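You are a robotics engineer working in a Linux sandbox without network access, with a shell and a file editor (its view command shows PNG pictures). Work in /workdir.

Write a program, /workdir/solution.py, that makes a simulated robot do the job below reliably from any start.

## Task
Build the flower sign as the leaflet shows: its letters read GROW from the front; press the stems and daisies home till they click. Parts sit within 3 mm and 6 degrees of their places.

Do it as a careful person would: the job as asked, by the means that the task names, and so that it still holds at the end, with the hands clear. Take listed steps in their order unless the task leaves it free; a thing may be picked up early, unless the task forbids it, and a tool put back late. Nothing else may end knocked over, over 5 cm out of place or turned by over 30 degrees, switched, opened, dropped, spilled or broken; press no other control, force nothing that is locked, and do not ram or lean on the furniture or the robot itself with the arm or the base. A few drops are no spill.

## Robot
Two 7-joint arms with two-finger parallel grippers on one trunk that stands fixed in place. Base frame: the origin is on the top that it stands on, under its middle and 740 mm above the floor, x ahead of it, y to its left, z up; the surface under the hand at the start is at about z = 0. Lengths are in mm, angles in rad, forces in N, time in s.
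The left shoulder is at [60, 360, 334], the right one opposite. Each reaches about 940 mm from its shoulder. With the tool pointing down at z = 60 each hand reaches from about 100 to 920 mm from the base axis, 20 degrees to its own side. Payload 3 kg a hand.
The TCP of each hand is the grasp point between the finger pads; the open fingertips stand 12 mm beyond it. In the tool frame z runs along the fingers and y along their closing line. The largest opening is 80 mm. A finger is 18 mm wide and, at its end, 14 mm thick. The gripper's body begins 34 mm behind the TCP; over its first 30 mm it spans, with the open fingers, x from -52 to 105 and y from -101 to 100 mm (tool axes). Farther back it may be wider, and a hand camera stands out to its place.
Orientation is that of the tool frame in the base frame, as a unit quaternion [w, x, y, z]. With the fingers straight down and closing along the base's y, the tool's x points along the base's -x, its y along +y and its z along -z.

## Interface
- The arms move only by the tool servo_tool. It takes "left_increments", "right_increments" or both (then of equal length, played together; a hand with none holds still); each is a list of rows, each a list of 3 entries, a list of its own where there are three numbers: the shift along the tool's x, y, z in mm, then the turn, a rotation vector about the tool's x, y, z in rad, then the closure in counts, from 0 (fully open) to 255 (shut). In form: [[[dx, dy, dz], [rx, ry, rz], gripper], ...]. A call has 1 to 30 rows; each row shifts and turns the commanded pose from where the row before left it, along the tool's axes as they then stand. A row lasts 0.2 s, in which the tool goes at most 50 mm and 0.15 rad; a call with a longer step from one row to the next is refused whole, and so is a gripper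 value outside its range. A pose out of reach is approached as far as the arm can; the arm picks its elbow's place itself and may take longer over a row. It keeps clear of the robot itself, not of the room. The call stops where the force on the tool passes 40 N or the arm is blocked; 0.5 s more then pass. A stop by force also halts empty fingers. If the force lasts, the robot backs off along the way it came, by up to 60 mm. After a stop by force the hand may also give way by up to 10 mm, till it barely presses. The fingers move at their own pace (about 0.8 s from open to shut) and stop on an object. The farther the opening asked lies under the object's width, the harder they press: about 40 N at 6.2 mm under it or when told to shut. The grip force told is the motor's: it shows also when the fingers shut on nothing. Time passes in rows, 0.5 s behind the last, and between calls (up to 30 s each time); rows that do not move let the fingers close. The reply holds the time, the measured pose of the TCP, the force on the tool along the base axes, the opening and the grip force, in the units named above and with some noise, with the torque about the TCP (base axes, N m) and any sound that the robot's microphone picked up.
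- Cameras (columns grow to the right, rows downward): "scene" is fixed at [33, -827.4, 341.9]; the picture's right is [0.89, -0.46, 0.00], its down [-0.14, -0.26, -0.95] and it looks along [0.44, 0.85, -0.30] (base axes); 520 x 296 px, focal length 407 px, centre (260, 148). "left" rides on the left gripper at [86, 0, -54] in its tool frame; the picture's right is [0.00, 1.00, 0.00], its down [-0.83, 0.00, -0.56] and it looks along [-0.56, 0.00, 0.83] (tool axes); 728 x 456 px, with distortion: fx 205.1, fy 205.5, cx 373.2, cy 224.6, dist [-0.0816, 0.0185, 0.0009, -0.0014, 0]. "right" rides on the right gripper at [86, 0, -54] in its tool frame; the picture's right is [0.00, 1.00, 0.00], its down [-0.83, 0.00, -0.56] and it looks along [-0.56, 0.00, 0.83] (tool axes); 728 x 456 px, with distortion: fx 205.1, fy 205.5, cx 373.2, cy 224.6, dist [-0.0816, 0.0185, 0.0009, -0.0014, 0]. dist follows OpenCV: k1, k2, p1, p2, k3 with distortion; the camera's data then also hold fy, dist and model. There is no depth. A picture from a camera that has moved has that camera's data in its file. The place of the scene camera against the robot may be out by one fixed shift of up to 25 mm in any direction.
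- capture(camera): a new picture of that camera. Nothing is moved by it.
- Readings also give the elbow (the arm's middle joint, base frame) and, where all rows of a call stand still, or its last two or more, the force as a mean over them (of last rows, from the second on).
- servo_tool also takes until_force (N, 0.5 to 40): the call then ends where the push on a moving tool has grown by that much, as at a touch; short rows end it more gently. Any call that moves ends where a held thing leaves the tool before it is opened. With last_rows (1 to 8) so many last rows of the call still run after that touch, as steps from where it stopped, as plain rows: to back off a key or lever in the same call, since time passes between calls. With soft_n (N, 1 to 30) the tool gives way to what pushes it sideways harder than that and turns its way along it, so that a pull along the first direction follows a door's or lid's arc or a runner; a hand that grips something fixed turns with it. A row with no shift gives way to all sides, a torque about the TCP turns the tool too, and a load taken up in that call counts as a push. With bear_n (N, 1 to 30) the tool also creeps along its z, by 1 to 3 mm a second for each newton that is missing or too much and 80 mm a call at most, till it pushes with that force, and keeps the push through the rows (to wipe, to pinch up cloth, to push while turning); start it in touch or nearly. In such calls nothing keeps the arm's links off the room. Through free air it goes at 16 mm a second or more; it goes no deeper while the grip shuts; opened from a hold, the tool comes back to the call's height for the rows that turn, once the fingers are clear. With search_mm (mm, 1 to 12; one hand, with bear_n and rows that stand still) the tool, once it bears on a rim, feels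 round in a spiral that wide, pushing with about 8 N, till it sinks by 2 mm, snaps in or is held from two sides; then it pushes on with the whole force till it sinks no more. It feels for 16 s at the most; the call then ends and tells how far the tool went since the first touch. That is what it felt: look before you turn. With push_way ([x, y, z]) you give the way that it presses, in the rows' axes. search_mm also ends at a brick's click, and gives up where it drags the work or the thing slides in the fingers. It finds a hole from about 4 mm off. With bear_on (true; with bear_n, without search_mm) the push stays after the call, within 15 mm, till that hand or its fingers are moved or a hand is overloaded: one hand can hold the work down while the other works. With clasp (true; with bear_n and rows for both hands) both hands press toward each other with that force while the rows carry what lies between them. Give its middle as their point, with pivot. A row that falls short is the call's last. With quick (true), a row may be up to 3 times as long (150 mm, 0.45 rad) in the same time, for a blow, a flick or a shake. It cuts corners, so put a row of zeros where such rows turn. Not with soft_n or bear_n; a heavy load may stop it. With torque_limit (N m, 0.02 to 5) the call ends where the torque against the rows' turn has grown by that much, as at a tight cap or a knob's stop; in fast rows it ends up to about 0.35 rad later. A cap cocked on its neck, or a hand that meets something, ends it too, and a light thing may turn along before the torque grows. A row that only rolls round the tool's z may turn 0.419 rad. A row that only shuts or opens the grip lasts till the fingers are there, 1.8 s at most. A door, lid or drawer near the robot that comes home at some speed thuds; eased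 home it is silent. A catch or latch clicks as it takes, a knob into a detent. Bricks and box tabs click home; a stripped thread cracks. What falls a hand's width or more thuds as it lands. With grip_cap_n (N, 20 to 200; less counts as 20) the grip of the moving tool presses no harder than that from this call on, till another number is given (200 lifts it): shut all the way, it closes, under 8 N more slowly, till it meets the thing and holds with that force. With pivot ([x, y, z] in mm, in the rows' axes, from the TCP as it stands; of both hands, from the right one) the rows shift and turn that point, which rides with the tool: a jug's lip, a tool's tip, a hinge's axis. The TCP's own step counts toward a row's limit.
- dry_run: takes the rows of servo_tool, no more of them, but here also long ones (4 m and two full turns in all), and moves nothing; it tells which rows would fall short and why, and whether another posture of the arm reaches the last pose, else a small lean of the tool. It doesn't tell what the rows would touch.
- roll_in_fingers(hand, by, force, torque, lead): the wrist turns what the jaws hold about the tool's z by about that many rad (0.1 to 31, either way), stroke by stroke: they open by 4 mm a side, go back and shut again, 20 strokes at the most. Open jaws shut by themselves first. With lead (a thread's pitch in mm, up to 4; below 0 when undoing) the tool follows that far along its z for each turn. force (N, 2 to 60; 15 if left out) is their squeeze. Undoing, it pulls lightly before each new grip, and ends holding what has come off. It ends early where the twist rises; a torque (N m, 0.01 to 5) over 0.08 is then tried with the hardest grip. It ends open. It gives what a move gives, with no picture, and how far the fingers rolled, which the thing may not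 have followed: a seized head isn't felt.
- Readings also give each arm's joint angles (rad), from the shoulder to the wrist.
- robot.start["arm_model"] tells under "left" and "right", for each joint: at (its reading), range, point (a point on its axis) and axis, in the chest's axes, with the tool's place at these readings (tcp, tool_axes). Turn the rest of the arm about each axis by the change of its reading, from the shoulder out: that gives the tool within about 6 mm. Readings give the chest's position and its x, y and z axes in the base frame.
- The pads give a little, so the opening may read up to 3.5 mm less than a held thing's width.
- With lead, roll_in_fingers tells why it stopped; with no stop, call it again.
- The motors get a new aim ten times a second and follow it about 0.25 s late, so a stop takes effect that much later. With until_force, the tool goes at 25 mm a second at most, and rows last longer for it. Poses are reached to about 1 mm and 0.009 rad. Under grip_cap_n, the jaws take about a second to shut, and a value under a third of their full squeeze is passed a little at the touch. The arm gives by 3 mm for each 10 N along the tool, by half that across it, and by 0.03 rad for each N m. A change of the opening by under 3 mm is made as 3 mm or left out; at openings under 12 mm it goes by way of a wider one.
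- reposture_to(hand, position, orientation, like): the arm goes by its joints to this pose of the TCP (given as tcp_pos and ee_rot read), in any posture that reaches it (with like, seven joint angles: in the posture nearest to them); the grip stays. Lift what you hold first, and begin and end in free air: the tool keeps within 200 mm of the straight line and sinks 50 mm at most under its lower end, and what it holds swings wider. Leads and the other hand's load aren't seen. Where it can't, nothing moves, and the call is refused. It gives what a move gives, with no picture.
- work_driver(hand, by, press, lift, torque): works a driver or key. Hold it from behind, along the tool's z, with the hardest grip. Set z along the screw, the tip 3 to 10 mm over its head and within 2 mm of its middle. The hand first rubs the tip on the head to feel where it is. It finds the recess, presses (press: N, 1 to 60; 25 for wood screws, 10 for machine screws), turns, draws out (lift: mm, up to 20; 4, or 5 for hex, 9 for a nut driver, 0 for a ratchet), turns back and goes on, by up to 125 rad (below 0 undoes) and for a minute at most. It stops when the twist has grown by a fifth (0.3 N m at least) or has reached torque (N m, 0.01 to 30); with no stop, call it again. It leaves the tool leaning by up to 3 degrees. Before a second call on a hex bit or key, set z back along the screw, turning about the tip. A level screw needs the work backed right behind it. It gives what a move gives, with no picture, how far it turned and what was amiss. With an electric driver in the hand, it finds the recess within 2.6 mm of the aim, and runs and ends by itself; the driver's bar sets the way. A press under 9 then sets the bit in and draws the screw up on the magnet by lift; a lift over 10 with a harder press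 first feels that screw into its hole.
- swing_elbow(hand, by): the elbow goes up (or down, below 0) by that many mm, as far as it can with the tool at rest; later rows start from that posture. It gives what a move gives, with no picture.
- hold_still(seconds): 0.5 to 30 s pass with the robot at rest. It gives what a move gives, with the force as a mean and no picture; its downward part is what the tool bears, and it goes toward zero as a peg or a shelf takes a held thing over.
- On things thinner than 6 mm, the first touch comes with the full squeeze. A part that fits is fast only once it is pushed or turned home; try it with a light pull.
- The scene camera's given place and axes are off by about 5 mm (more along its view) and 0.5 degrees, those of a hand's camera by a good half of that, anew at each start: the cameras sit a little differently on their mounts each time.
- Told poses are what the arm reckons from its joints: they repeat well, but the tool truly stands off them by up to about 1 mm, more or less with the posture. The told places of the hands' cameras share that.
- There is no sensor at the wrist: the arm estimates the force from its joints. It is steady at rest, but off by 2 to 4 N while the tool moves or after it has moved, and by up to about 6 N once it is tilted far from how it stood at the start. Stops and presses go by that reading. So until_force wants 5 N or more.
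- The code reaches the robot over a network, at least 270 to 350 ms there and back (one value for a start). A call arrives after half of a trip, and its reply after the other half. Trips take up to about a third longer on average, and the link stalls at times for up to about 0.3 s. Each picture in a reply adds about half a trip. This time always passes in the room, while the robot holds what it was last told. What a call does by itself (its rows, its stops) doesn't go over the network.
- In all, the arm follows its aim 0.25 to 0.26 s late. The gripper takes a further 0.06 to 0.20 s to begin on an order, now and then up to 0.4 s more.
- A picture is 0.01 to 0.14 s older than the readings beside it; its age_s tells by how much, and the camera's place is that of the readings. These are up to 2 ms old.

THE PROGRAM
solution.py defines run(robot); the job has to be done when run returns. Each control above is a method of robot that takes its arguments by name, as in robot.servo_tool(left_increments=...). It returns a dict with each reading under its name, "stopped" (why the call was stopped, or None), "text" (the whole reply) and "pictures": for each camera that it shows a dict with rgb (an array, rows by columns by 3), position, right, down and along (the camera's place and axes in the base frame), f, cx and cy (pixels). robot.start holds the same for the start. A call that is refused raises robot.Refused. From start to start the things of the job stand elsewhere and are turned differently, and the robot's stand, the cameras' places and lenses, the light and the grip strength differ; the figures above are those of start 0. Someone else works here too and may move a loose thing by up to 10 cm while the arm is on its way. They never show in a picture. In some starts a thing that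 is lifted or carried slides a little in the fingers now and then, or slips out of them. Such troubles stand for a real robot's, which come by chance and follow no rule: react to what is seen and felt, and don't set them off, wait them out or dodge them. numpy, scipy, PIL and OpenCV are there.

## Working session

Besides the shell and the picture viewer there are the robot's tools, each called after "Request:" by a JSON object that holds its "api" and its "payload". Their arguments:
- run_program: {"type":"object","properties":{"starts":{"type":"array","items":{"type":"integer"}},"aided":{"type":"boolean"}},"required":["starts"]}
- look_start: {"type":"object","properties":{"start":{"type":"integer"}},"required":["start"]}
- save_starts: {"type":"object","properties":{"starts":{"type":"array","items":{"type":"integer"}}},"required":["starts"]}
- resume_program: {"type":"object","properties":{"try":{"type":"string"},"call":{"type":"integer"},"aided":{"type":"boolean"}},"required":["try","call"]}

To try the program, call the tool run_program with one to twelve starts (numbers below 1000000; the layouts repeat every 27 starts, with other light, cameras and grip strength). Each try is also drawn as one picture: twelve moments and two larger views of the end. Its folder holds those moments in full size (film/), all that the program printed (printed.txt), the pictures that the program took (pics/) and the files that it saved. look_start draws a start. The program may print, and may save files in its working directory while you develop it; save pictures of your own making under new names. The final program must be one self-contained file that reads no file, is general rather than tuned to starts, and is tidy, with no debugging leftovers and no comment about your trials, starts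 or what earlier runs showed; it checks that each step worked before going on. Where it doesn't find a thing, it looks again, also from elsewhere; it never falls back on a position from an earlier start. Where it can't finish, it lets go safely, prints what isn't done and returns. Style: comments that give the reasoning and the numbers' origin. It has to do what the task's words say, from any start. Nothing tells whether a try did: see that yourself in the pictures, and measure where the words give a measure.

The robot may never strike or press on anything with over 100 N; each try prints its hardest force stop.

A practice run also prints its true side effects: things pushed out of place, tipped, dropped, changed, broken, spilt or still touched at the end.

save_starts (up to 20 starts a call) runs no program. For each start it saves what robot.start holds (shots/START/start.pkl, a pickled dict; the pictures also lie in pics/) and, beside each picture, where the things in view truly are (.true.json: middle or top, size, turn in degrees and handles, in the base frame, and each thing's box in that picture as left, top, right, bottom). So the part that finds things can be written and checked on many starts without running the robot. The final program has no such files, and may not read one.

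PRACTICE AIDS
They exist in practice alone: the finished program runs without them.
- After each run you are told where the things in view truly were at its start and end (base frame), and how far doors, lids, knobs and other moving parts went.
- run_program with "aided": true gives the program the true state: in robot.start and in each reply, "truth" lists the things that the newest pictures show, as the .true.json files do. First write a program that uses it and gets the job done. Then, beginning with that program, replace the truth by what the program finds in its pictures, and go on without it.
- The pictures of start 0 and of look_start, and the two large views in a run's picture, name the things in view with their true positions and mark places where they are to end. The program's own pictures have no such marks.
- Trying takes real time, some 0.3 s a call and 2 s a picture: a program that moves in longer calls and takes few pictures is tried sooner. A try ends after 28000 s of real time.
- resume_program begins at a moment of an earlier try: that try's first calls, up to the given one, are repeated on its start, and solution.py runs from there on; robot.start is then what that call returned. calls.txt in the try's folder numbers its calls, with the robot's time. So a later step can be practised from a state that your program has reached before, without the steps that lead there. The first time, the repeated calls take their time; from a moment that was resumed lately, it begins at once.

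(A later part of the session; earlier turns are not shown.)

```bash
cd /workdir && cat src/65_view.py src/70_fit.py src/72_search.py
```

```text
# --------------------------------------------------------------------------------------------
# Pictures.
# --------------------------------------------------------------------------------------------

def box_ranges(eye, rays, solids):
    """How far each unit ray goes till it meets one of the boxes."""
    to_box = np.moveaxis(inv(solids)[:, :3], 1, 0)
    start, way = (to_box @ [*eye, 1])[..., None], to_box[..., :3] @ rays.T + 1e-12
    middle, half = -start / way, 1 / np.abs(way)
    enter, leave = functools.reduce(np.maximum, middle - half), functools.reduce(np.minimum, middle + half)
    return np.where((enter < leave) & (enter > 0), enter, np.inf).min(axis=0, initial=np.inf)


def ball_ranges(eye, rays, balls):
    along = rays @ (balls[:, :3] - eye).T
    chord = balls[:, 3] ** 2 - norm(balls[:, :3] - eye) ** 2 + along ** 2
    return np.where((chord > 0) & (along > 0), along - np.sqrt(np.abs(chord)), np.inf).min(axis=1)


def sample(image, pixels):
    flat = pixels.reshape(-1, pixels.shape[-2] or 1, 2).astype(np.float32)
    values = cv2.remap(image, flat, None, cv2.INTER_LINEAR, borderMode=cv2.BORDER_REPLICATE) if flat.size else np.zeros(0)
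    return values.reshape(pixels.shape[:-1] + image.shape[2:])


def distort(flat, distortion):
    k1, k2, p1, p2, k3 = distortion
    r = dot(flat, flat)[..., None]
    return flat * (1 + r * (k1 + r * (k2 + r * k3)) + 2 * flat @ [[p2], [p1]]) + r * [p2, p1]


@functools.lru_cache
def ray_table(size, focal, centre, distortion):
    """The ray through each pixel, in the camera's axes."""
    flat = aim = (np.stack(np.meshgrid(*map(np.arange, size)), axis=-1) - centre) / focal
    for _ in range(12):
        flat = flat + 0.7 * (aim - distort(flat, distortion))
    return np.pad(flat, ((0, 0), (0, 0), (0, 1)), constant_values=1).astype(np.float32)


def chroma(rgb):
    logs = np.log(rgb + 8)  # the 8 keeps the grain of dark places from counting
    return logs[..., ::2] - logs[..., 1:2]


class View:
    """A picture from a hand's camera, with the robot as it then stood."""

    def __init__(self, picture, arm, arms):
        self.arm, self.tool, self.opening = arm, arm.pose, arm.opening
        self.rgb = picture["rgb"].astype(np.float32)
        self.focal = np.array([picture["f"], picture["fy"]])
        self.centre = np.array([picture["cx"], picture["cy"]])
        self.distortion = picture["dist"]
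        self.size = np.array(self.rgb.shape[1::-1])
        self.ray_table = ray_table(*map(tuple, (self.size, self.focal, self.centre, self.distortion)))
        self.balls = np.concatenate([limb_balls(a.side, link_frames(a.side, a.posture))[0, LINK <= (5 if a is arm else 7)]
                                     for a in arms]) + [0, 0, 0, 10]
        self.solids = np.concatenate([FIXED[1:], FEET, arm.pose @ hand_boxes(arm.opening)[[0, 5, 6, 7, 8]]]
                                     + [a.pose @ hand_boxes(a.opening) for a in arms if a is not arm])
        self.balance()

    def balance(self):
        """Takes the exposure from the table top, and the camera's colour cast from it and the wood.

        Glare moves those two colours opposite ways, so it cancels in their mean.
        """
        pixels = np.stack(np.meshgrid(np.arange(4, self.size[0], 5), np.arange(4, 300, 5)), axis=-1).reshape(-1, 2)
        rays, eye = self.rays(pixels), self.pose[:3, 3]
        spots = eye - rays * eye[2] / np.minimum(rays[:, 2:], -1e-3)
        rgb = self.rgb[pixels[:, 1], pixels[:, 0]]
        casts = chroma(rgb) - np.array([COLOURS["table"], COLOURS["wood"]])[:, None]
        table, wood = np.all(np.abs(spots - [300, 0, 0]) < [330, 750, 1], axis=1) & (norm(casts - self.arm.cast) < 0.17)
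        self.brightness = np.median(rgb[table if table.sum() > 200 else ...].max(axis=1))
        if table.sum() > 800 and wood.sum() > 80:
            self.arm.cast = (np.median(casts[0, table], axis=0) + np.median(casts[1, wood], axis=0)) / 2
        self.cast = self.arm.cast.astype(np.float32)

    def chances(self, rgb, shade=0.0):
        """For each pixel value the chance of each of the COLOURS; shade is that of grey being white."""
        tint = chroma(rgb) - self.cast
        along, across = tint @ HUES.T - DEPTHS, tint @ (HUES[:, ::-1] * np.float32([1, -1])).T
        off = (along / SPREAD_ALONG) ** 2 + (across / SPREAD_ACROSS) ** 2
        near = 1 / (1 + off / 8)
        odds = np.square(np.square(near)) * near / (SPREAD_ALONG * SPREAD_ACROSS)
        light = functools.reduce(np.maximum, np.moveaxis(rgb, -1, 0)) / self.brightness
        odds[..., COLOUR_NUMBER["dark"]] /= 1 + (light / 0.75) ** 8
        chances = odds / (odds @ np.ones((len(COLOURS), 1), np.float32) + 0.5)
        chances[..., COLOUR_NUMBER["white"]] *= 1 - (1 - shade) / (1 + (light / 0.8) ** 6)
        # The W has nearly the table's hue, but where the light falls on it, it is about half as bright again.
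        chances[..., COLOUR_NUMBER["blue"]] += chances[..., COLOUR_NUMBER["table"]] * np.clip(4 * (light - 1.2), 0, 1)
        for name, likes in BLURS_INTO.items():
            chances[..., COLOUR_NUMBER[name]] += sum(share * chances[..., COLOUR_NUMBER[like]] for like, share in likes.items())
        return chances

    def colour_maps(self):
        return np.moveaxis(200 * self.chances(cv2.GaussianBlur(self.rgb, (0, 0), 0.6)), 2, 0).astype(np.uint8)

    @property
    def pose(self):
        """The camera is taken to ride on the told tool, so that errors of that pose cancel in moves."""
        return self.tool @ self.arm.mount @ self.arm.camera_error

    def pixels(self, points):
        """Where points show; those behind the camera fall far outside the picture."""
        local = (points - self.pose[:3, 3]) @ self.pose[:3, :3]
        return distort(np.clip(local[..., :2] / np.maximum(local[..., 2:], 1e-3), -5, 5), self.distortion) * self.focal + self.centre

    def rays(self, pixels):
        return unit(sample(self.ray_table, pixels)) @ self.pose[:3, :3].T

    def frames(self, pixels, border=4):
        inside = np.abs(pixels - (self.size - 1) / 2) < self.size / 2 - border
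        return inside[..., 0] & inside[..., 1]

    def free_range(self, rays, solids):
        eye = self.pose[:3, 3]
        return np.minimum(box_ranges(eye, rays, np.concatenate([self.solids, *solids])), ball_ranges(eye, rays, self.balls))

    def coarse_sight(self):
        """The rays through every third pixel, and how far the robot lets them go."""
        pixels = np.stack(np.meshgrid(*[np.arange(1, size, 3) for size in self.size]), axis=-1)
        rays = self.rays(pixels)
        return rays, np.array([self.free_range(row, []) for row in rays])

    def range_map(self, solids):
        rays, ranges = self.coarse_sight
        for solid in solids:
            ranges = np.minimum(ranges, box_ranges(self.pose[:3, 3], rays.reshape(-1, 3), solid).reshape(ranges.shape))
        return cv2.resize(np.minimum(ranges, 1e4).astype(np.float32), tuple(self.size), interpolation=cv2.INTER_NEAREST)


# Points on the lines that a shape should show: where they are on it, the direction across the
# line in the picture, and the colours' numbers behind and ahead in that direction (-1: background).
Lines = namedtuple("Lines", "view points across behind ahead")


def lines_of(shape, pose, view, solids):
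    """The shape's outline and colour borders, as far as the robot and the solids leave them in view."""
    eye = apply(inv(pose), view.pose[:3, 3])
    facing = dot(shape.normals, eye - shape.triangles[:, 0]) > 0
    a, b = shape.line_faces.T
    shown = (facing[a] != facing[b]) | (facing[a] & shape.differ(a, b))
    points = shape.line_points[shown]
    pixels = view.pixels(apply(pose, points))
    steps = view.pixels(apply(pose, points + shape.line_steps[shown])) - pixels
    run = np.cumsum(np.append(0, np.minimum(norm(steps), 10) * view.frames(pixels)))[1:]
    total = run.max(initial=0)
    chosen = np.unique(np.searchsorted(run, np.arange(0.5, total, np.clip(total / 240, 1.5, 6))))
    points, pixels, across = points[chosen], pixels[chosen], unit(steps[chosen]) @ [[0, -1], [1, 0]]
    ranges = norm(points - eye)
    sides = np.array([-across, across])
    faces, far = shape.first_hits(eye, view.rays(pixels + 0.6 * sides).reshape(-1, 3) @ pose[:3, :3])
    free = view.free_range(view.rays(pixels + 1.5 * sides).reshape(-1, 3), solids)
    faces, far, free = (values.reshape(2, -1) for values in (faces, far, free))
    good = np.all((far > 0.9 * ranges) & (free > 0.985 * ranges - 1), axis=0) & np.any(far < 1.1 * ranges, axis=0)
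    good &= shape.differ(*faces) | (np.minimum(*faces) < 0)
    return Lines(view, points[good], across[good], *np.append(shape.colours, -1)[faces[:, good]])


# --------------------------------------------------------------------------------------------
# Fitting shapes to pictures. A twist is a small shift and turn (six numbers) in some frame.
# --------------------------------------------------------------------------------------------

STEP = 0.5  # px between samples across a line
# How far a told tool pose is off from one posture to the next: "up to about 1 mm".
POSTURE_ERROR = np.array([0.6, 0.6, 0.6, 0.0015, 0.0015, 0.0015])
# How far a camera is off its mount: "a good half" of 5 mm and 0.5 degrees, and more along its view.
MOUNT_ERROR = np.array([3.0, 3.0, 5.0, 0.008, 0.008, 0.008])


def twisted(twist):
    return shift(*twist[:3]) @ turn(twist[3:])


def twist_of(pose):
    return np.append(pose[:3, 3], turn_vector(pose))


def find_edges(lines, pose, reach):
    """For each point of the lines: how many px across it the picture shows its edge, and how plainly.

    An edge is a steep change that has the right colours on its two sides.
    """
    view, across = lines.view, lines.across[:, None]
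    offsets = np.arange(-reach - 4, reach + 4.01, STEP)
    track = view.pixels(apply(pose, lines.points))[:, None] + offsets[:, None] * across
    along = across @ [[0, 1], [-1, 0]]
    rgb = sum(sample(view.rgb, track + aside * along) for aside in (-1, 0, 1)) / 3
    light = rgb @ np.full(3, 1 / 3, np.float32)
    slope = norm(np.roll(rgb, -1, axis=1) - np.roll(rgb, 1, axis=1)) / (light.mean(axis=1, keepdims=True) + 20)
    chances = view.chances(rgb, shade=0.5)
    behind, ahead = (chances[np.arange(len(rgb)), :, colour] for colour in (lines.behind, lines.ahead))
    behind, ahead = (np.where(colour[:, None] < 0, 1 - 0.7 * other, own)
                     for colour, own, other in ((lines.behind, behind, ahead), (lines.ahead, ahead, behind)))
    behind, ahead = ((np.roll(chance, 3 * way, axis=1) + np.roll(chance, 6 * way, axis=1)) / 2
                     for chance, way in ((behind, 1), (ahead, -1)))
    # A hole is told by being darker than what is round it.
    darkening = np.clip(8 * np.log((np.roll(light, 2, axis=1) + 8) / (np.roll(light, -2, axis=1) + 8)), -1, 1)
    behind = np.where(lines.behind[:, None] == COLOUR_NUMBER["dark"], np.maximum(-darkening, 0), behind)
    ahead = np.where(lines.ahead[:, None] == COLOUR_NUMBER["dark"], np.maximum(darkening, 0), ahead)
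    peaks = (slope >= np.roll(slope, 1, axis=1)) & (slope >= np.roll(slope, -1, axis=1)) & (np.abs(offsets) <= reach)
    plain = peaks * slope / (slope + 0.1) * (0.1 + 0.9 * behind) * (0.1 + 0.9 * ahead)
    best = np.argmax(plain / (1 + (offsets / reach) ** 2), axis=1)
    near = np.clip(best[:, None] + np.arange(-2, 3), 0, len(offsets) - 1)
    weights = np.take_along_axis(slope, near, axis=1) ** 2 + 1e-9
    weights -= 0.9 * weights.min(axis=1, keepdims=True)
    # Blur makes the brighter side of an edge spread, by up to 0.4 px.
    before, after = np.take_along_axis(light, np.clip(best[:, None] + [-5, 5], 0, len(offsets) - 1), axis=1).T + 1
    spread = 0.4 * (after - before) / (after + before)
    return dot(weights, offsets[near]) / weights.sum(axis=1) + spread, plain[np.arange(len(rgb)), best]


def edge_rates(lines, pose, frame):
    """By how many px each point moves across its line for a twist of the shape in that frame."""
    points = apply(pose, lines.points)
    pixels = lines.view.pixels(points + 0.1 * np.vstack([np.zeros(3), frame[:3, :3].T])[:, None])
    pull = dot(pixels[1:] - pixels[0], lines.across).T / 0.1
    return np.hstack([pull, np.cross(apply(inv(frame), points), pull)])


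def solve_twists(equations, spreads, offsets, scale):
    """The twists that best meet the edges, are small against their spreads and undo the offsets.

    Each equation stands for one picture: rates for the twists, rates for the error of the arm's
    posture (None if that doesn't enter), the edges' offsets and their weights. Edges that
    disagree by much more than the scale lose their say. Returns the twists and their spreads.
    """
    count = len(spreads)
    spreads = np.concatenate([spreads] + [POSTURE_ERROR] * len(equations))
    rates = []
    for i, (shared, own, _, _) in enumerate(equations):
        rates.append(np.pad(shared, ((0, 0), (0, len(spreads) - count))))
        if own is not None:
            rates[-1][:, count + 6 * i:count + 6 * i + 6] = own
    rates = np.concatenate(rates) * spreads
    misses, weights = (np.concatenate([equation[k] for equation in equations]) for k in (2, 3))
    prior = -np.pad(offsets, (0, len(spreads) - count)) / spreads
    twists = np.zeros(len(spreads))
    for width in (3 * scale, 1.5 * scale, scale, scale):
        # Neighbouring points err alike, so each counts as if it were good to about 1 px only.
        weighted = rates.T * weights / (1 + ((misses - rates @ twists) / width) ** 2) ** 2 / max(1, scale ** 2)
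        spread = np.linalg.inv(weighted @ rates + np.eye(len(spreads)))
        twists = spread @ (weighted @ misses + prior)
    return (twists * spreads)[:count], (np.sqrt(np.diag(spread)) * spreads)[:count]


# A fit: the pose, the share of the lines that the pictures confirm, how many px of line that is
# out of, and how uncertain the pose is.
Fit = namedtuple("Fit", "pose match length spread")


def fit(shape, pose, views, solids, spreads, reaches=(6, 3, 2), frame=None, held=False):
    """Moves a shape till its lines lie on the pictures' edges; spreads say how far it may go.

    The spreads count in the frame, which is level at the shape's origin if none is given.
    """
    frame = on_table(*pose[:2, 3], 0, pose[2, 3]) if frame is None else frame
    start, spread, match, length = pose, np.array(spreads, float), 0.0, 0.0
    for reach in reaches:
        seen = [lines for lines in (lines_of(shape, pose, view, solids) for view in views) if len(lines.points) > 3]
        views = [lines.view for lines in seen]
        if not seen:
            return Fit(pose, 0.0, 0.0, spread)
        edges = [find_edges(lines, pose, reach) for lines in seen]
        rates = [edge_rates(lines, pose, frame) for lines in seen]
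        twist, spread = solve_twists([(rate, None if held else edge_rates(lines, pose, lines.view.tool), *edge)
                                      for lines, rate, edge in zip(seen, rates, edges)],
                                     spreads, twist_of(inv(frame) @ pose @ inv(start) @ frame), 0.3 + reach / 6)
        pose = frame @ twisted(twist) @ inv(frame) @ pose
        agreement = np.concatenate([plain / (1 + ((miss - rate @ twist) / 1.2) ** 4) for rate, (miss, plain) in zip(rates, edges)])
        match, length = agreement.mean(), len(agreement)
    return Fit(pose, match, length, spread)


def pad_lines(view):
    """The borders of the dark finger pads that the camera sees, in the tool frame."""
    x, y, back, tip = 9.4, view.opening / 2 + 9.3, -5.7, 8.6  # measured on calibrated pictures
    corners = np.array([(x, y - 7, tip), (x, y, tip), (x, y, back), (-x, y, back), (-x, y - 7, back)])
    points = np.linspace(corners[:-1], corners[1:], 12)[2:-2].reshape(-1, 3)
    steps = np.tile(unit(np.diff(corners, axis=0)), (8, 1))
    points, steps = np.vstack([points, points * [1, -1, 1]]), np.vstack([steps, steps * [-1, 1, -1]])
    along = unit(view.pixels(apply(view.tool, points + steps)) - view.pixels(apply(view.tool, points)))
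    return Lines(view, points, along @ [[0, -1], [1, 0]], np.full(len(points), COLOUR_NUMBER["dark"]), np.full(len(points), -1))


def calibrate(arms, views, kit, things, reaches):
    """Finds where the cameras truly sit, and with that anew where the things stand on the table.

    The pads are near and tell mostly a camera's shift; the things are far and tell its turn.
    """
    spreads = np.concatenate([MOUNT_ERROR] * len(arms) + [[20, 20, 1e-3, 1e-6, 1e-6, 0.2]] * len(things))
    for reach in reaches:
        equations = []
        frames = [shift(*thing.pose[:3, 3]) for thing in things]
        for view in views:
            targets = [(lines_of(thing.shape, thing.pose, view, kit.solids(but=[thing])), thing.pose) for thing in things]
            parts = []
            for k, (lines, pose) in enumerate(targets + [(pad_lines(view), view.tool)] * (view.opening > 70)):
                if len(lines.points) > 3:
                    rates = np.zeros((len(lines.points), len(arms) + len(things), 6))
                    rates[:, arms.index(view.arm)] = -edge_rates(lines, pose, view.pose)
                    if k < len(things):
                        rates[:, len(arms) + k] = edge_rates(lines, pose, frames[k])
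                    parts.append((rates.reshape(len(rates), -1), edge_rates(lines, pose, view.tool) * (k < len(things)),
                                  *find_edges(lines, pose, reach)))
            if parts:
                equations.append([np.concatenate(column) for column in zip(*parts)])
        offsets = np.concatenate([twist_of(arm.camera_error) for arm in arms] + [np.zeros(6 * len(things))])
        twists, spread = (values.reshape(-1, 6) for values in solve_twists(equations, spreads, offsets, 0.3 + reach / 6))
        for arm, twist in zip(arms, twists):
            arm.camera_error = arm.camera_error @ twisted(twist)
        for thing, frame, twist in zip(things, frames, twists[len(arms):]):
            thing.pose = frame @ twisted(twist) @ inv(frame) @ thing.pose
    return spread[:len(arms)]


class ColourSearch:
    """Looks for the poses at which a shape's main colour shows in the pictures."""

    def __init__(self, shape, views, solids, is_possible):
        self.shape, self.views, self.is_possible, self.random = shape, views, is_possible, np.random.default_rng(0)
        colours = shape.colours[shape.probe_faces]
        colour = np.bincount(colours).argmax()
        self.probes, self.normals = shape.probes[colours == colour], shape.normals[shape.probe_faces[colours == colour]]
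        self.ranges = [view.range_map(solids) for view in views]
        self.evidence = []
        for view in views:
            # A wide stretch of the colour, such as the floor or the table top, counts for nothing.
            shown = view.colour_maps[colour].astype(np.float32) / 200
            width = int(3.5 * shape.radius * view.focal[0] / max(view.pose[2, 3], 100))
            self.evidence.append(shown - 0.25 - 0.75 * cv2.blur(shown, (width, width)))

    def seeds(self, rests, count):
        """Poses, each one of the rests turned and shifted on the table, with a probe on a likely pixel."""
        found = []
        for view, evidence, ranges in zip(self.views, self.evidence, self.ranges):
            likely = np.argwhere(evidence > 0.1)
            rows, columns = likely[self.random.integers(len(likely), size=count if len(likely) else 0)].T
            poses = spins(360)[self.random.integers(360, size=len(rows))] @ self.random.choice(rests, len(rows))
            probes = (poses[:, :3, :3] @ self.random.choice(self.probes, len(rows))[..., None])[..., 0] + poses[:, :3, 3]
            rays, eye = view.rays(np.column_stack([columns, rows])), view.pose[:3, 3]
            far = (probes[:, 2] - eye[2]) / np.minimum(rays[:, 2], -1e-3)
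            poses[:, :2, 3] += (eye + far[:, None] * rays - probes)[:, :2]
            found.append(poses[(far > 0) & (far < ranges[rows, columns])])
        found = np.concatenate(found)
        return found[self.is_possible(found)]

    def scores(self, poses):
        points = self.probes @ poses[:, :3, :3].transpose(0, 2, 1) + poses[:, None, :3, 3]
        normals = self.normals @ poses[:, :3, :3].transpose(0, 2, 1)
        total = np.zeros(len(poses))
        for view, evidence, ranges in zip(self.views, self.evidence, self.ranges):
            to_eye, pixels = view.pose[:3, 3] - points, view.pixels(points)
            far = norm(to_eye)
            weights = np.maximum(0, dot(normals, to_eye)) / far ** 2
            total += np.sum(weights * sample(evidence, pixels) * view.frames(pixels) * (far < sample(ranges, pixels) + 3), axis=1)
        return total * self.is_possible(poses)

    def distinct(self, poses, scores, count):
        """The best poses that put the shape at clearly different places."""
        order = np.argsort(-scores)[:400]
        order = order[scores[order] > 0]
        marks = self.probes[::7] @ poses[order, :3, :3].transpose(0, 2, 1) + poses[order, None, :3, 3]
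        middles, sizes = marks.mean(axis=1), marks.std(axis=1)
        open_ones, chosen = np.ones(len(order), bool), []
        while open_ones.any() and len(chosen) < count:
            i = np.argmax(open_ones)
            chosen.append(order[i])
            open_ones &= norm(middles - middles[i]) + 2 * norm(sizes - sizes[i]) > 0.2 * self.shape.radius + 2
        return poses[chosen]

    def jostled(self, poses, freedom, step):
        """The poses, each shifted and turned about the shape's middle by about so many of its radii."""
        poses = np.array(poses)
        twists = self.random.normal(size=(len(poses), 6)) * freedom * step
        turned = Rotation.from_rotvec(1.5 * twists[:, 3:]).as_matrix() @ poses[:, :3, :3]
        poses[:, :3, 3] += self.shape.radius * twists[:, :3] + (poses[:, :3, :3] - turned) @ self.shape.middle
        poses[:, :3, :3] = turned
        return poses

    def climb(self, poses, freedom, count):
        """The best few poses near the given ones, by random steps that get shorter."""
        for keep, step in ((4 * count, 0.2), (4 * count, 0.12), (2 * count, 0.08), (2 * count, 0.05), (count, 0.03), (count, 0.02)):
            poses = self.distinct(poses, self.scores(poses), keep) if len(poses) else poses
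            if not len(poses):
                break
            trials = np.concatenate([poses[None], [self.jostled(poses, freedom, step) for _ in range(24)]])
            best = self.scores(trials.reshape(-1, 4, 4)).reshape(len(trials), -1).argmax(axis=0)
            poses = trials[best, np.arange(len(poses))]
        return poses
```

```bash
cd /workdir && cat src/75_sight.py
```

```text
# --------------------------------------------------------------------------------------------
# Knowing where the things are.
# --------------------------------------------------------------------------------------------

# A true pose has a match of 0.3 to 0.7, as not every edge has contrast; a wrong one under 0.2.
FOUND, CLEARLY_FOUND = 0.23, 0.38
ENOUGH_LINE = 60  # px of a thing's lines that have to be in view for a match to mean much
FLAT, FREE = np.array([1.0, 1, 0, 0, 0, 1]), np.ones(6)
RESTING = np.array([8, 8, 0.3, 0.015, 0.015, 0.2])  # a part leans a little in its holder
STANDING = np.array([25, 25, 0.01, 1e-4, 1e-4, 0.5])
# A thing that was measured before is amended by little, so that one poor picture does not spoil that.
UNMOVED, NUDGED = np.array([[0.7, 0.7, 0.01, 1e-4, 1e-4, 0.004], [4, 4, 0.01, 1e-4, 1e-4, 0.025]])
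ANYHOW = np.array([8, 8, 8, 0.3, 0.3, 0.3])
# Between flat pads a part can only slide along them and pitch about the closing line (tool axes).
HELD = np.array([0.8, 0.15, 0.3, 0.005, 0.012, 0.005])
# A stem's distance is hard to see before it is taken, and a daisy may be turned any way.
HELD_SLACK = {"stem": [0.7, 0, 0, 0, 0.013, 0], "daisy": [0, 0, 0, 0, 0, 0.1]}
SLID = np.array([5, 0.3, 5, 0.02, 0.3, 0.02])
# How a thing that stands still may seem to have moved, from the errors of the told tool pose.
SEEMING = np.array([1.5, 1.5, 0.5, 0.002, 0.002, 0.005])
NEAR_REACHES = (14, 7, 4, 2)
NOTHING = Fit(None, 0.0, 0, None)


def best_of(fits):
    return max(fits, key=lambda found: found.match, default=NOTHING)


def kept_unless_beaten(kept, other):
    return other if other.match > 1.1 * kept.match + 0.02 else kept


class Sight:
    def __init__(self, kit, arms):
        self.kit, self.arms = kit, arms

    def solids(self, *but):
        for arm in self.arms:
            if arm.part is not None:
                arm.part.pose = arm.pose @ arm.hold
        for part in self.kit.parts:
            if part.fitted and self.kit.plinth.pose is not None:
                part.pose = self.kit.plinth.pose @ part.seat
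        return self.kit.solids(but=but)

    def looks(self, thing):
        """The shapes that tell a thing, each with what may hide it. Where little shows of the plinth, its parts help."""
        yield thing.shape, self.solids(thing)
        borne = tuple(part for part in self.kit.letters + self.kit.stems if part.fitted)
        if thing is self.kit.plinth and borne:
            yield self.kit.sign_with(borne), self.solids(thing, *borne)

    def fit(self, thing, pose, views, spreads, reaches=None, **options):
        """A fit whose match is marked down where few lines back it, or where it is free to tilt."""
        reaches, best = reaches or ((8, 4, 2) if isinstance(thing, Part) else (20, 12, 7, 4, 2)), None
        for shape, solids in self.looks(thing):
            if best is None or best.match < CLEARLY_FOUND:
                found = fit(shape, pose, views, solids, spreads, reaches, **options)
                found = found._replace(match=found.match * min(1, found.length / ENOUGH_LINE) * (0.88 if spreads is ANYHOW else 1))
                best = best_of([best or found, found])
        if isinstance(thing, Part):  # one that nearly lies on the table does so exactly
            distance, angle = apart(best.pose, thing.rested(best.pose))
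            best = best._replace(pose=thing.rested(best.pose)) if distance < 4 and angle < 0.07 else best
        return best

    def find(self, thing, views, near=None, radius=np.inf):
        """The best fit that the pictures offer for the thing. Its own pose is not used."""
        # A stem would readily fit the edges of the other one, so that is given a wide berth.
        others = [part.pose @ column(20, part.length) for part in self.kit.stems if thing in self.kit.stems
                  and part is not thing and part.pose is not None]
        hiding = list(self.looks(thing))[-1][1]
        solids = np.concatenate([FEET, FIXED, *hiding, *others])

        def is_possible(poses):
            middles = poses[:, :3] @ [*thing.shape.middle, 1]
            free = ball_gaps(np.pad(middles, ((0, 0), (0, 1))), solids).min(axis=0) > 2
            within = (middles[:, 0] > -130) & (middles[:, 0] < 720) & (np.abs(middles[:, 1]) < 1000)
            return free & within & (near is None or norm((middles - near)[:, :2]) < radius)

        def best_from(poses, spreads):
            fits = [self.fit(thing, pose @ twin, views, spreads) for pose in poses for twin in thing.twins]
            return best_of(found for found in fits if is_possible(found.pose[None])[0])

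        search = ColourSearch(thing.shape, views, hiding, is_possible)
        stages = [(thing.rests, FLAT, STANDING)]
        if isinstance(thing, Part):
            # It stands as it should, has fallen onto the table, or lies on or against something.
            on_top = [shift(z=up) @ rest for rest in thing.rests for up in (0, (HOLDER_TOP + PLINTH_TOP) / 2)]
            stages = [([rest], FLAT, RESTING) for rest in thing.rests] + [(on_top, FREE, ANYHOW)]
        results = []
        for rests, freedom, spreads in stages:
            best = best_from(search.climb(search.seeds(np.array(rests), 900), freedom, 5), spreads)
            # Colour places a thing only roughly, and the fit may then have caught the wrong edges.
            for step in (0.2, 0.15, 0.1):
                if 0.5 * FOUND < best.match < 1.15 * CLEARLY_FOUND:
                    best = best_of([best, best_from(search.jostled([best.pose] * (6 // len(thing.twins)), freedom, step), spreads)])
            results.append(best)
            if results[0].match > CLEARLY_FOUND and thing.last_pose is None:  # untouched, and standing as it should
                break
        return best_of(results)

    def calibrate(self, views):
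        """Finds the plinth, and from it and the pads where the cameras sit. Returns whether it did."""
        plinth = self.kit.plinth
        plinth.pose = self.find(plinth, views).pose
        if plinth.pose is not None:
            calibrate(self.arms, views, self.kit, [plinth], (16, 10, 6, 3, 2, 2))
            found = best_of(self.fit(plinth, plinth.pose @ twin, views, STANDING, (3, 2)) for twin in plinth.twins)
            plinth.pose = found.pose if found.match > CLEARLY_FOUND else None
        return plinth.pose is not None

    def find_lost(self, views):
        """Looks for all that has no pose, the plainest things first."""
        kit = self.kit
        # The holders look alike, and the W is nearly as blue as the table: they need a hint.
        hints = {kit.letter_holder: (kit.letters, 75), kit.flower_holder: (kit.stems, 75), kit.letters[3]: (kit.letters, 150)}
        for thing in [kit.leaflet, kit.plinth, *kit.letters[:3], *kit.stems, *hints, *kit.pots, *kit.daisies]:
            near, radius = None, np.inf
            if thing in hints:
                loose = [part.middle() for part in hints[thing][0] if part.pose is not None and not part.fitted]
                if thing.last_pose is not None:
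                    near, radius = thing.middle(), 250
                elif loose:
                    near, radius = np.mean(loose, axis=0), hints[thing][1]
            if thing.pose is None and (near is not None or thing not in hints):
                found = self.find(thing, views, near, radius)
                if isinstance(thing, Part) and thing.last_pose is not None:  # it may not have moved, or have slipped home
                    found = kept_unless_beaten(self.fit(thing, thing.last_pose, views, RESTING, NEAR_REACHES), found)
                    found = found if kit.plinth.pose is None else best_of([found, self.fit_at_seat(thing, views)])
                if found.match > FOUND:
                    thing.pose, thing.inspected = found.pose, False

    def refit(self, thing, views):
        """The fit from where the thing is thought to be."""
        if not isinstance(thing, Part):
            return kept_unless_beaten(*(self.fit(thing, thing.pose, views, spreads, NEAR_REACHES) for spreads in (UNMOVED, NUDGED)))
        twins = thing.twins if thing in self.kit.daisies else [np.eye(4)]
        return best_of(self.fit(thing, thing.pose @ twin, views, RESTING, NEAR_REACHES) for twin in twins)

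    def confirm(self, thing, view):
        """Measures anew where a thing is. If it has moved, so may others: it is then given as lost."""
        found = self.refit(thing, [view])
        if found.length < ENOUGH_LINE and found.match < FOUND:  # it is hidden or seen end on, which tells nothing
            return
        if found.match < 0.8 * FOUND or norm(apply(found.pose, thing.shape.middle) - thing.middle()) > 8:
            thing.lose()
            raise Trouble(f"the {thing.name} does not show at its place")
        thing.pose = found.pose

    def lose_moved(self, views):
        """Has those things lost that should show in the pictures, and don't do so at their place."""
        held = [arm.part for arm in self.arms]
        for thing in self.kit.things:
            if thing.pose is not None and thing not in held and not getattr(thing, "fitted", False):
                found = self.refit(thing, views)
                moved_by = norm(apply(found.pose, thing.shape.middle) - thing.middle())
                if found.length > ENOUGH_LINE and (found.match < 0.8 * FOUND or moved_by > 4 + 0.06 * thing.shape.radius):
                    thing.lose()

    def from_here(self, thing, view):
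        """A thing's pose as one picture has it, taking on the error of the told tool pose there."""
        found = self.fit(thing, thing.pose, [view], SEEMING, (7, 4, 2), held=True)
        return found.pose if found.match > FOUND else thing.pose

    def slide_of_stem(self, arm, view):
        """How far the held stem has slid along itself, by where its green ends; its long edges don't tell that."""
        stem, pose = arm.part, view.tool @ arm.gripped
        heights, slides = np.arange(-30, stem.length + 30, 0.5), np.arange(-25, 25.1, 0.5)[:, None]
        to_eye = unit(apply(inv(pose), view.pose[:3, 3]) * [1, 1, 0])
        points = apply(pose, heights[:, None] * Z + STEM_RADIUS * to_eye)
        pixels, eye = view.pixels(points), view.pose[:3, 3]
        shown = view.frames(pixels) & (view.free_range(unit(points - eye), []) > norm(points - eye))
        # Red against green is -0.47 on the stem, and over -0.17 on its tip and on most of what is behind it.
        green = np.clip(-10 * (chroma(sample(view.rgb, pixels))[:, 0] - view.cast[0] + 0.2), -1, 1)
        gains = ((heights > slides) & (heights < slides + stem.length - TIP_LENGTH)) @ (green * shown * norm(np.gradient(pixels, axis=0)))
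        return slides[np.argmax(gains - 0.15 * np.abs(slides[:, 0])), 0]

    def measure_hold(self, arm, view):
        """Measures how the part sits in the fingers. Returns whether it showed there at all.

        One picture tells the distance poorly, so the hold is taken to be as it was gripped, with
        small amends, unless it has plainly slid.
        """
        part = arm.part
        slide = self.slide_of_stem(arm, view) if part.kind == "stem" else 0
        if abs(slide) > 3:
            arm.hold = arm.gripped = arm.gripped @ shift(z=slide)
        frame = view.tool @ turn(np.arctan2(arm.hold[0, 2], arm.hold[2, 2]) * Y)  # z along the part
        twins, slack = part.twins if part.kind == "daisy" else spins(1), HELD_SLACK.get(part.kind, 0)

        def fit_from(spreads, slide=0.0, pitch=0.0):
            starts = view.tool @ shift(z=slide) @ turn(pitch * Y) @ arm.gripped @ twins
            return best_of(fit(part.shape, start, [view], self.solids(part), spreads + slack, NEAR_REACHES, frame, held=True)
                           for start in starts)

        kept, slid = fit_from(HELD), fit_from(SLID)
        if max(kept.match, slid.match) < CLEARLY_FOUND:
            slid = best_of([slid] + [fit_from(SLID, slide, pitch) for slide in (0, 8) for pitch in np.linspace(-1, 1, 10)])
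        found = kept_unless_beaten(kept, slid)
        if found.match > FOUND:
            arm.hold = inv(view.tool) @ found.pose
            arm.gripped = arm.hold if found is slid else arm.gripped
        return found.match > FOUND

    def fit_at_seat(self, part, views):
        """The fit at a part's seat. A letter is taken to face the wrong way only if that fits clearly better."""
        spreads = [1.5, 1.5, 1.5, 0.03, 0.03, 0.03 if part.kind == "letter" else 0.15]
        right, *turned = (self.fit(part, self.kit.plinth.pose @ part.seat @ twin, views, spreads, (6, 3, 2)) for twin in part.twins)
        return best_of([right] + [found for found in turned if part.kind != "letter" or found.match > 1.15 * right.match])

    def is_seated(self, part, pose, within=3.0):
        """By the task's measure: within 3 mm and 6 degrees of its place."""
        seat = self.kit.plinth.pose @ part.seat
        distance, angle = apart(nearest(seat @ part.spins, pose), pose)
        tilt = np.arccos(min(1, pose[2, 2]))
        return distance < within and (angle if part.kind == "letter" else tilt) < np.radians(6)

    def shows_seated(self, part, views):
        found = self.fit_at_seat(part, views)
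        return found.match > FOUND and self.is_seated(part, found.pose)

    def bare_table(self, views):
        """Points of the table top round which the pictures show nothing else for a hand's width."""
        points = np.array([(x, y, 0.0) for x in range(0, 700, 40) for y in range(-880, 900, 40)])
        patch = np.concatenate([spins(16) @ [radius, 0, 0, 0] for radius in (0, 15, 30, 45, 60)])[:, :3]
        bare = np.zeros(len(points), bool)
        for view in views:
            pixels = view.pixels(points[:, None] + patch)
            bare |= np.all(view.frames(pixels) & (sample(view.colour_maps[COLOUR_NUMBER["table"]], pixels) > 40), axis=1)
        return points[bare]
```

```bash
cd /workdir && cat src/78_plan.py
```

```text
# --------------------------------------------------------------------------------------------
# Planning: which arm takes a part with which grasp, and where it looks from.
# --------------------------------------------------------------------------------------------

NO_LOAD = boxes()
TOWERS = np.concatenate([FOOT[side] @ column(75, 400) for side in SIDES])  # the arms' upright parts
# A place for a part, in the frame of a base (None: the table), and how deep the part goes in there.
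Spot = namedtuple("Spot", "base pose entry is_seat", defaults=[False])
# A way to take or leave a part, and the spot that it is taken to. Costs under EASY are everyday work.
Option = namedtuple("Option", "cost side grasp station spot", defaults=[None])
EASY = 3.3
SHUT = Grasp(None, -9.0, 0.0)  # stands for the grasp in a push


def pose_of(spot):
    return spot.pose if spot.base is None else spot.base.pose @ spot.pose


def openings_for(grasp):
    """From the opening that is best to the narrowest that will do, which is 2.5 mm clear on each side."""
    return np.clip(grasp.width + np.array([9, 7, 5]), 0, 80)


def grasp_of(arm):
    return Grasp(inv(arm.hold), arm.opening + 1, 0.0)


def raised(side, point):
    """An arm out of the way: nearly upright, its shoulder's narrow side toward the point."""
    way = inv(FOOT[side])[:2, 3] + point[:2]
    return np.array([np.arctan2(way[1], way[0]) * SIGN[side][0], -0.25, 0, 0.7, 0, 1.6, 0])


class Planner:
    def __init__(self, kit, arms, sight):
        self.kit, self.arms, self.sight = kit, arms, sight
        self.shunned = {side: [] for side in SIDES}  # stations where work went wrong
        self.unseen = [boxes((-1000, 1000, -1000, 1000, 0, 250))]  # kept out of till the table has been seen
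        self.bare_table = np.zeros((0, 3))  # points where the pictures showed nothing but the top

    def room(self, side, but=(), clear_of=None):
        """The room of one arm, with the other as it stands or raised clear of a point."""
        other = self.arms[OTHER[side]]
        held = [arm.part for arm in self.arms.values()]
        posture = other.posture if clear_of is None else raised(other.side, clear_of)
        return Room(side, self.sight.solids(*but, *held) + self.unseen, posture, other.boxes(), self.shunned[side])

    def stops(self, arm, posture):
        """The postures by which an arm gets to this one: on a roomy way if there is one."""
        # Nothing but the leaflet (265 mm) stands higher than the finished sign (157 mm).
        high = 290 if self.kit.leaflet.pose is None else 165
        for height, widening, berth, effort in ((high, 0.15, 14, 200), (high, 0.06, 0, 800), (0, 0.0, 0, 1000)):
            way = WayFinder(self.room(arm.side), arm.posture, posture, arm.boxes(), height, widening, berth).way(effort)
            if way is not None:
                return [stop for a, b in zip(way, way[1:]) for stop in short_legs(arm.side, a, b)]
        raise Trouble(f"there is no clear way for the {arm.side} arm")

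    def viewpoint(self, thing, point, distance, dislike):
        """The best arm and station for a picture of a point; dislike rates the directions of view."""
        best = None
        solids = np.concatenate([FIXED, TOWERS, *self.sight.solids(thing, *[arm.part for arm in self.arms.values()])])
        for side, arm in self.arms.items():
            tools = np.concatenate([spins(24) @ turn(np.radians(lean) * Y) @ DOWN for lean in (-15, 0, 15, 34)])
            cameras = tools @ arm.mount
            ways = cameras[:, :3, 2]
            tools[:, :3, 3] = point - distance * ways - cameras[:, :3, 3]
            room = self.room(side, clear_of=point)
            # An arm that holds a part does the looking itself: to make way it would have to lift it high.
            costs = dislike(ways) + 4.0 * (box_ranges(point, -ways, solids) < distance) + 6.0 * (self.arms[OTHER[side]].part is not None)
            hand = hand_boxes(80) if arm.part is None else arm.boxes()  # empty fingers open, to be out of the picture
            free = room.hand_gap(tools, hand) > TRAVEL_GAP + 10
            station = best_station(room, tools[free], tools[free], costs[free], hand, NO_LOAD, arm.posture)
            if station:
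                cost = station.cost + 0.002 * norm(arm.pose[:3, 3] - point)
                best = Option(cost, side, None, station) if best is None or cost < best.cost else best
        return best

    def station(self, side, part, pose, grasp, came_from=None):
        """The best way for one arm to take or leave the part at a pose with this grasp, or None."""
        works = part.levelled(pose) @ part.spins @ grasp.pose
        hand, load = hand_boxes(openings_for(grasp)[-1]), inv(grasp.pose) @ part.solids
        return self.approach(side, part, pose, works[works[:, 2, 2] < 0.1], hand, load, came_from)

    def approach(self, side, part, pose, works, hand, load, came_from=None):
        """The best station from which the hand goes straight down to one of these tool poses at a part."""
        if not len(works) or norm(pose[:2, 3] - FOOT[side][:2, 3]) > 1000:
            return None
        room = self.room(side, but=[part], clear_of=pose[:3, 3])
        works = works[drum_slack(works, hand) > 0]
        gap = room.hand_gap(works, hand)
        works, gap = works[gap > WORK_GAP], gap[gap > WORK_GAP]
        lift = np.zeros(len(works))
        # Near an arm's foot or the mast the hand hovers a little farther off, where it is free to travel.
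        ways = pose[:2, 3] - [FOOT["left"][:2, 3], FOOT["right"][:2, 3], (0, 0)]
        aside = shift(*30 * (norm(ways) < [260, 260, 160]) @ unit(ways))
        for up in range(25, 260, 20):
            waiting = np.nonzero((lift == 0) & (gap > WORK_GAP))[0]
            if len(waiting):
                higher = shift(z=up) @ works[waiting]
                gap[waiting] = np.minimum(gap[waiting], room.hand_gap(higher, hand))
                free = np.ones(len(waiting), bool)
                for hovers in np.unique([higher, aside @ higher], axis=0):
                    free &= room.hand_gap(hovers, np.concatenate([hand, load])) > TRAVEL_GAP + 2
                    free &= box_gaps(hovers[:, None] @ hand, pose @ part.solids) > TRAVEL_GAP + 2
                lift[waiting[free]] = up * (up > 40)
        works, gap, lift = (values[(lift > 0) & (gap > WORK_GAP)] for values in (works, gap, lift))
        hovers = aside @ works
        hovers[:, 2, 3] += lift
        lean = np.arccos(np.clip(-works[:, 2, 2], -1, 1))
        # The camera should see where the part enters; for a stem nothing else tells where its foot is.
        eyes = (works @ self.arms[side].mount)[:, :3, 3] - pose[:3, 3]
        hidden = sum(box_ranges(pose[:3, 3] + (part.entry + 1) * Z, unit(eyes + way * works[:, :3, 1]), room.things) < 120
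                     for way in (-20, 20)) if len(works) else 0
        costs = np.interp(gap, (WORK_GAP, 4, 10), (0.9, 0.4, 0)) + 0.8 * lean + (0.6 if part.kind == "stem" else 0.1) * hidden
        return best_station(room, works, hovers, costs, hand, load, self.arms[side].posture if came_from is None else came_from)

    def gap_on_way_down(self, side, part, work, hover, opening):
        way = [shift(z=up) @ work for up in np.arange(0, hover[2, 3] - work[2, 3] + 10, 10)]
        return self.room(side, but=[part]).hand_gap(way, hand_boxes(opening)).min()

    def opening(self, side, part, grasp, station):
        """The widest opening that leaves 3 mm to the things, or as much as the narrowest leaves."""
        gaps = np.array([self.gap_on_way_down(side, part, station.work, station.hover, opening) for opening in openings_for(grasp)])
        return openings_for(grasp)[np.argmax(gaps > min(3, gaps[-1] - 0.3))]

    def options(self, part, pose):
        """All arms and grasps that work at the pose, the best first."""
        grasps = part.grasps if pose[2, 2] > np.cos(0.15) else part.grasps + part.odd_grasps
        found = [(side, grasp, self.station(side, part, pose, grasp)) for side in SIDES for grasp in grasps]
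        return sorted((Option(station.cost + grasp.cost, side, grasp, station) for side, grasp, station in found if station),
                      key=lambda option: option.cost)

    def seat(self, part):
        return Spot(self.kit.plinth, part.seat, part.entry, True)

    def best_to(self, spot, part, options, limit=np.inf):
        """The best of the options whose grasp also works at the spot, with the cost of both; or None."""
        best = None
        for option in options:
            if option.cost + option.grasp.cost + 0.2 < limit:
                station = self.station(option.side, part, pose_of(spot), option.grasp, option.station and option.station.posture)
                if station and option.cost + option.grasp.cost + station.cost < limit:
                    limit = option.cost + option.grasp.cost + station.cost
                    best = option._replace(cost=limit, spot=spot)
        return best

    def openness(self, part, points):
        """How far it is from each point to what would be in the way of a hand there, up to 160 mm."""
        solids = np.concatenate([FEET, FIXED[1:], *self.sight.solids(part)])
        return np.minimum(ball_gaps(np.array([(x, y, 70, 0) for x, y, _ in points]), solids).min(axis=0), 160)

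    def handiest(self, spots, part, sides):
        """The free ones of the spots, those first that are open and at a good reach for these arms."""
        rated = []
        for spot, openness in zip(spots, self.openness(part, [pose_of(spot)[:3, 3] for spot in spots]) if spots else []):
            pose = pose_of(spot)
            gap = box_gaps((pose @ part.solids)[None], np.concatenate([FEET, FIXED[1:], *self.sight.solids(part, spot.base)]))[0]
            if gap > (30 if spot.base is None else 8):
                reach = np.mean([(norm(pose[:2, 3] - FOOT[side][:2, 3]) - 460) ** 2 for side in sides])
                rated.append((reach - 500 * openness, spot))
        return [spot for _, spot in sorted(rated, key=lambda pair: pair[0])]

    def table_spots(self, part, sides, poses, count):
        """The poses at so many places on the bare table that lie well apart."""
        chosen = []
        for spot in self.handiest([Spot(None, shift(*point), 0.0) for point in self.bare_table], part, sides):
            if len(chosen) < count and all(apart(spot.pose, other)[0] > 110 for other in chosen):
                chosen.append(spot.pose)
        return [Spot(None, place @ shift(*-apply(pose, part.shape.middle)[:2]) @ pose, 0.0) for place in chosen for pose in poses]

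    def spots(self, part, sides):
        """Free places where the part can be stood, the best first."""
        kit = self.kit
        if part.kind == "letter":
            slots = [(kit.letter_holder, shift(x, y, HOLDER_TOP)) for x in (-47, 0, 47) for y in (-35, 35)]
            slots += [(kit.plinth, other.seat) for other in kit.letters if {part.name, other.name} == {"G", "O"}]  # same tenon
            slots = [Spot(base, pose @ twin, TENON) for base, pose in slots for twin in part.twins]
        else:
            slots = [Spot(kit.flower_holder, shift(x, 40, HOLDER_PLATE), 20.0) for x in (-40, 40) if part.kind == "stem"]
        slots = self.handiest([slot for slot in slots if slot.base.pose is not None], part, sides)
        if part.kind == "letter":  # at a pinch it stands on its tenons
            return slots + self.table_spots(part, sides, shift(z=TENON) @ spins(6), 3)
        return slots if part.kind == "stem" else self.table_spots(part, sides, spins(1), 12)

    def relay(self, part, takes, limit=np.inf):
        """The best of the takes to a spot from which a new grasp gets the part to its seat; or None."""
        leaves, best = takes and self.options(part, pose_of(self.seat(part))), None
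        for spot in self.spots(part, (takes[0].side, leaves[0].side)) if leaves else []:
            trouble = 3.0 if spot.base is None and part.kind == "letter" else 1.0
            second = self.best_to(spot, part, leaves[:10], limit - trouble)
            first = second and self.best_to(spot, part, takes, limit - trouble)
            if first:
                limit = max(first.cost, second.cost) + trouble
                best = first._replace(cost=limit)
                if limit < EASY + 1:
                    break
        return best

    def onward(self, part, takes):
        """The best of the takes to the part's seat, or to a spot where it is taken anew; or None."""
        direct = self.best_to(self.seat(part), part, takes)
        if direct and direct.cost < EASY + 1:
            return direct
        return self.relay(part, takes, direct.cost if direct else np.inf) or direct

    def lay_down(self, part, takes):
        """The best of the takes to lay a fallen part on the open table, in a way that it gets on from; or None."""
        places = {side: self.table_spots(part, [side], spins(1), 2) for side in SIDES if any(take.side == side for take in takes)}
        pose, tries = part.pose, 0
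        for lay, place, spin in itertools.product(part.lays, sum(places.values(), []), spins(6)):
            spot = place._replace(pose=place.pose @ spin @ shift(*-apply(lay, part.shape.middle)[:2]) @ lay)
            found = tries < 12 and self.best_to(spot, part, takes)
            if found:
                part.pose, tries = part.rested(spot.pose), tries + 1
                gets_on = self.onward(part, self.options(part, part.pose))
                part.pose = pose
                if gets_on:
                    return found._replace(cost=found.cost + 5)
        return None

    def push_along(self, part, way):
        """The best arm and station from which shut fingers push the part that way, or None."""
        ahead, hand, solids = unit(way), hand_boxes(0), part.pose @ part.solids
        skin = apply(part.pose, part.shape.probes) @ np.column_stack([ahead, np.cross(Z, ahead)])
        rear, middle = skin[:, 0].min(), part.middle() @ np.cross(Z, ahead)
        # The fingertips start just clear of the part, 2.5 mm over the table or over what the part lies on,
        # and behind a side that is square enough to the way for them not to glance off.
        tips = [shift(*(rear - behind) * ahead + aside * np.cross(Z, ahead) + up * Z)
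                for behind in (12.5, 19) for aside in middle + np.array([0, -10, 10])
                for up in (2.5, HOLDER_TOP + 2.5, PLINTH_TOP + 2.5)
                if up < part.middle()[2] + 1 and np.any((np.abs(skin[:, 1] - aside) < 7) & (skin[:, 0] < rear + 11))]
        hands = np.concatenate([spins(24) @ shift(z=12.2 * np.cos(lean) + 9.6 * abs(np.sin(lean))) @ turn(lean * Y) @ DOWN
                                for lean in (0, 0.25, 0.5, 0.8, -0.3)])
        for tip, side in itertools.product(tips, sorted(SIDES, key=lambda side: abs(norm(part.middle() - FOOT[side][:3, 3]) - 460))):
            room, works = self.room(side, but=[part], clear_of=part.middle()), tip @ hands
            works = works[box_gaps(works[:, None] @ hand, solids) > 1]
            for step in np.linspace(0 * way, way, 8):
                works = works[(room.hand_gap(shift(*step) @ works, hand) > WORK_GAP) & (drum_slack(shift(*step) @ works, hand) > 3)]
            station = self.approach(side, part, part.pose, works, hand, NO_LOAD)
            if station and station.cost < 5:
                return Option(station.cost + 12, side, SHUT, station, Spot(None, shift(*way) @ part.pose, 0.0))
        return None

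    def push(self, part):
        """A push, past all else, that brings a part to where a grasp fits it, or else the longest one; or None."""
        others, middle = np.concatenate([FEET, FIXED[1:], *self.sight.solids(part)]), part.middle()
        table = cv2.convexHull(np.float32([(0, 0), *self.bare_table[:, :2]]))
        ways = np.concatenate([spins(36)[:, :3, 0] * length for length in (45, 85, 130, 190, 260)])
        pushes = []
        for way in ways[np.argsort(0.15 * norm(ways) - self.openness(part, middle + ways))]:
            gaps = box_gaps(np.array([shift(*step) @ part.pose @ part.solids for step in np.linspace(0 * way, way, 16)]), others)
            if gaps.min() > min(gaps[0], 6) - 1 and cv2.pointPolygonTest(table, (middle + way)[:2].tolist(), False) > 0:
                pushes += filter(None, [found := self.push_along(part, way)])
                if found and self.options(part, found.spot.pose):
                    return found
        return max(pushes, key=lambda push: norm(push.spot.pose[:3, 3] - part.pose[:3, 3]), default=None)

    def take(self, part):
        """The best way to move a part toward its seat, or None."""
        takes = self.options(part, part.pose)
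        found = self.onward(part, takes)
        if found or not self.options(part, pose_of(self.seat(part))):
            return found
        if part.is_upright():
            return self.push(part) if part.stem else None
        return self.lay_down(part, takes) or self.push(part)

    def order(self, parts):
        """The parts in an order in which none shuts out a later one, and the hardest is about easiest."""
        places = [part.pose for part in parts]

        @functools.cache
        def cost(part, place, later):
            for other in parts:
                other.fitted = other is not part and other not in dict(later)
            for other, its_place in later + ((part, place),):
                other.pose = places[its_place]
            take = self.take(part)
            return take.cost if take else np.inf

        def search(pending, limit):
            for i, (part, place) in enumerate(pending):
                later = pending[:i] + pending[i + 1:]
                rest = search(later, limit) if cost(part, place, later) < limit else None
                if rest is not None:
                    return [(part, place)] + rest
            return None if pending else []

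        def crowding(pair):  # a seat near an arm's foot leaves the hand few choices, so it is tried first
            return min(norm(pose_of(self.seat(pair[0]))[:2, 3] - FOOT[side][:2, 3]) for side in SIDES)

        # The pots are alike, so either may go on either stem.
        shares = itertools.permutations(range(len(parts))) if parts[0].kind == "pot" else [range(len(parts))]
        starts = [tuple(sorted(zip(parts, share), key=crowding)) for share in shares]
        found = next(filter(None, (search(start, limit) for limit in (EASY, 4.3, 5.5, 7, 10, 100) for start in starts)), None)
        for part, place in found or starts[0]:
            part.fitted, part.pose = False, places[place]
        if not found:
            for part in [part for part in parts if not part.is_upright()] or parts:
                part.lose()  # it may have been misjudged, so it is looked at anew
            raise Trouble("no way was found to bring the " + " and the ".join(part.name for part in parts) + " into place")
        return [part for part, _ in found]

    def new_spot(self, arm, toward_seat):
        """Where the held part can go as it is held: its seat, a spot for a new grasp, or any spot."""
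        part = arm.part
        held = [Option(0.0, arm.side, grasp_of(arm), None)]
        found = toward_seat and (self.best_to(self.seat(part), part, held) or self.relay(part, held))
        found = found or next(filter(None, (self.best_to(spot, part, held) for spot in self.spots(part, [arm.side]))), None)
        found = found or self.lay_down(part, held) or self.best_to(self.seat(part), part, held)
        if not found:
            raise Trouble(f"there is no place where the {part.name} can be set down")
        return found.spot
```

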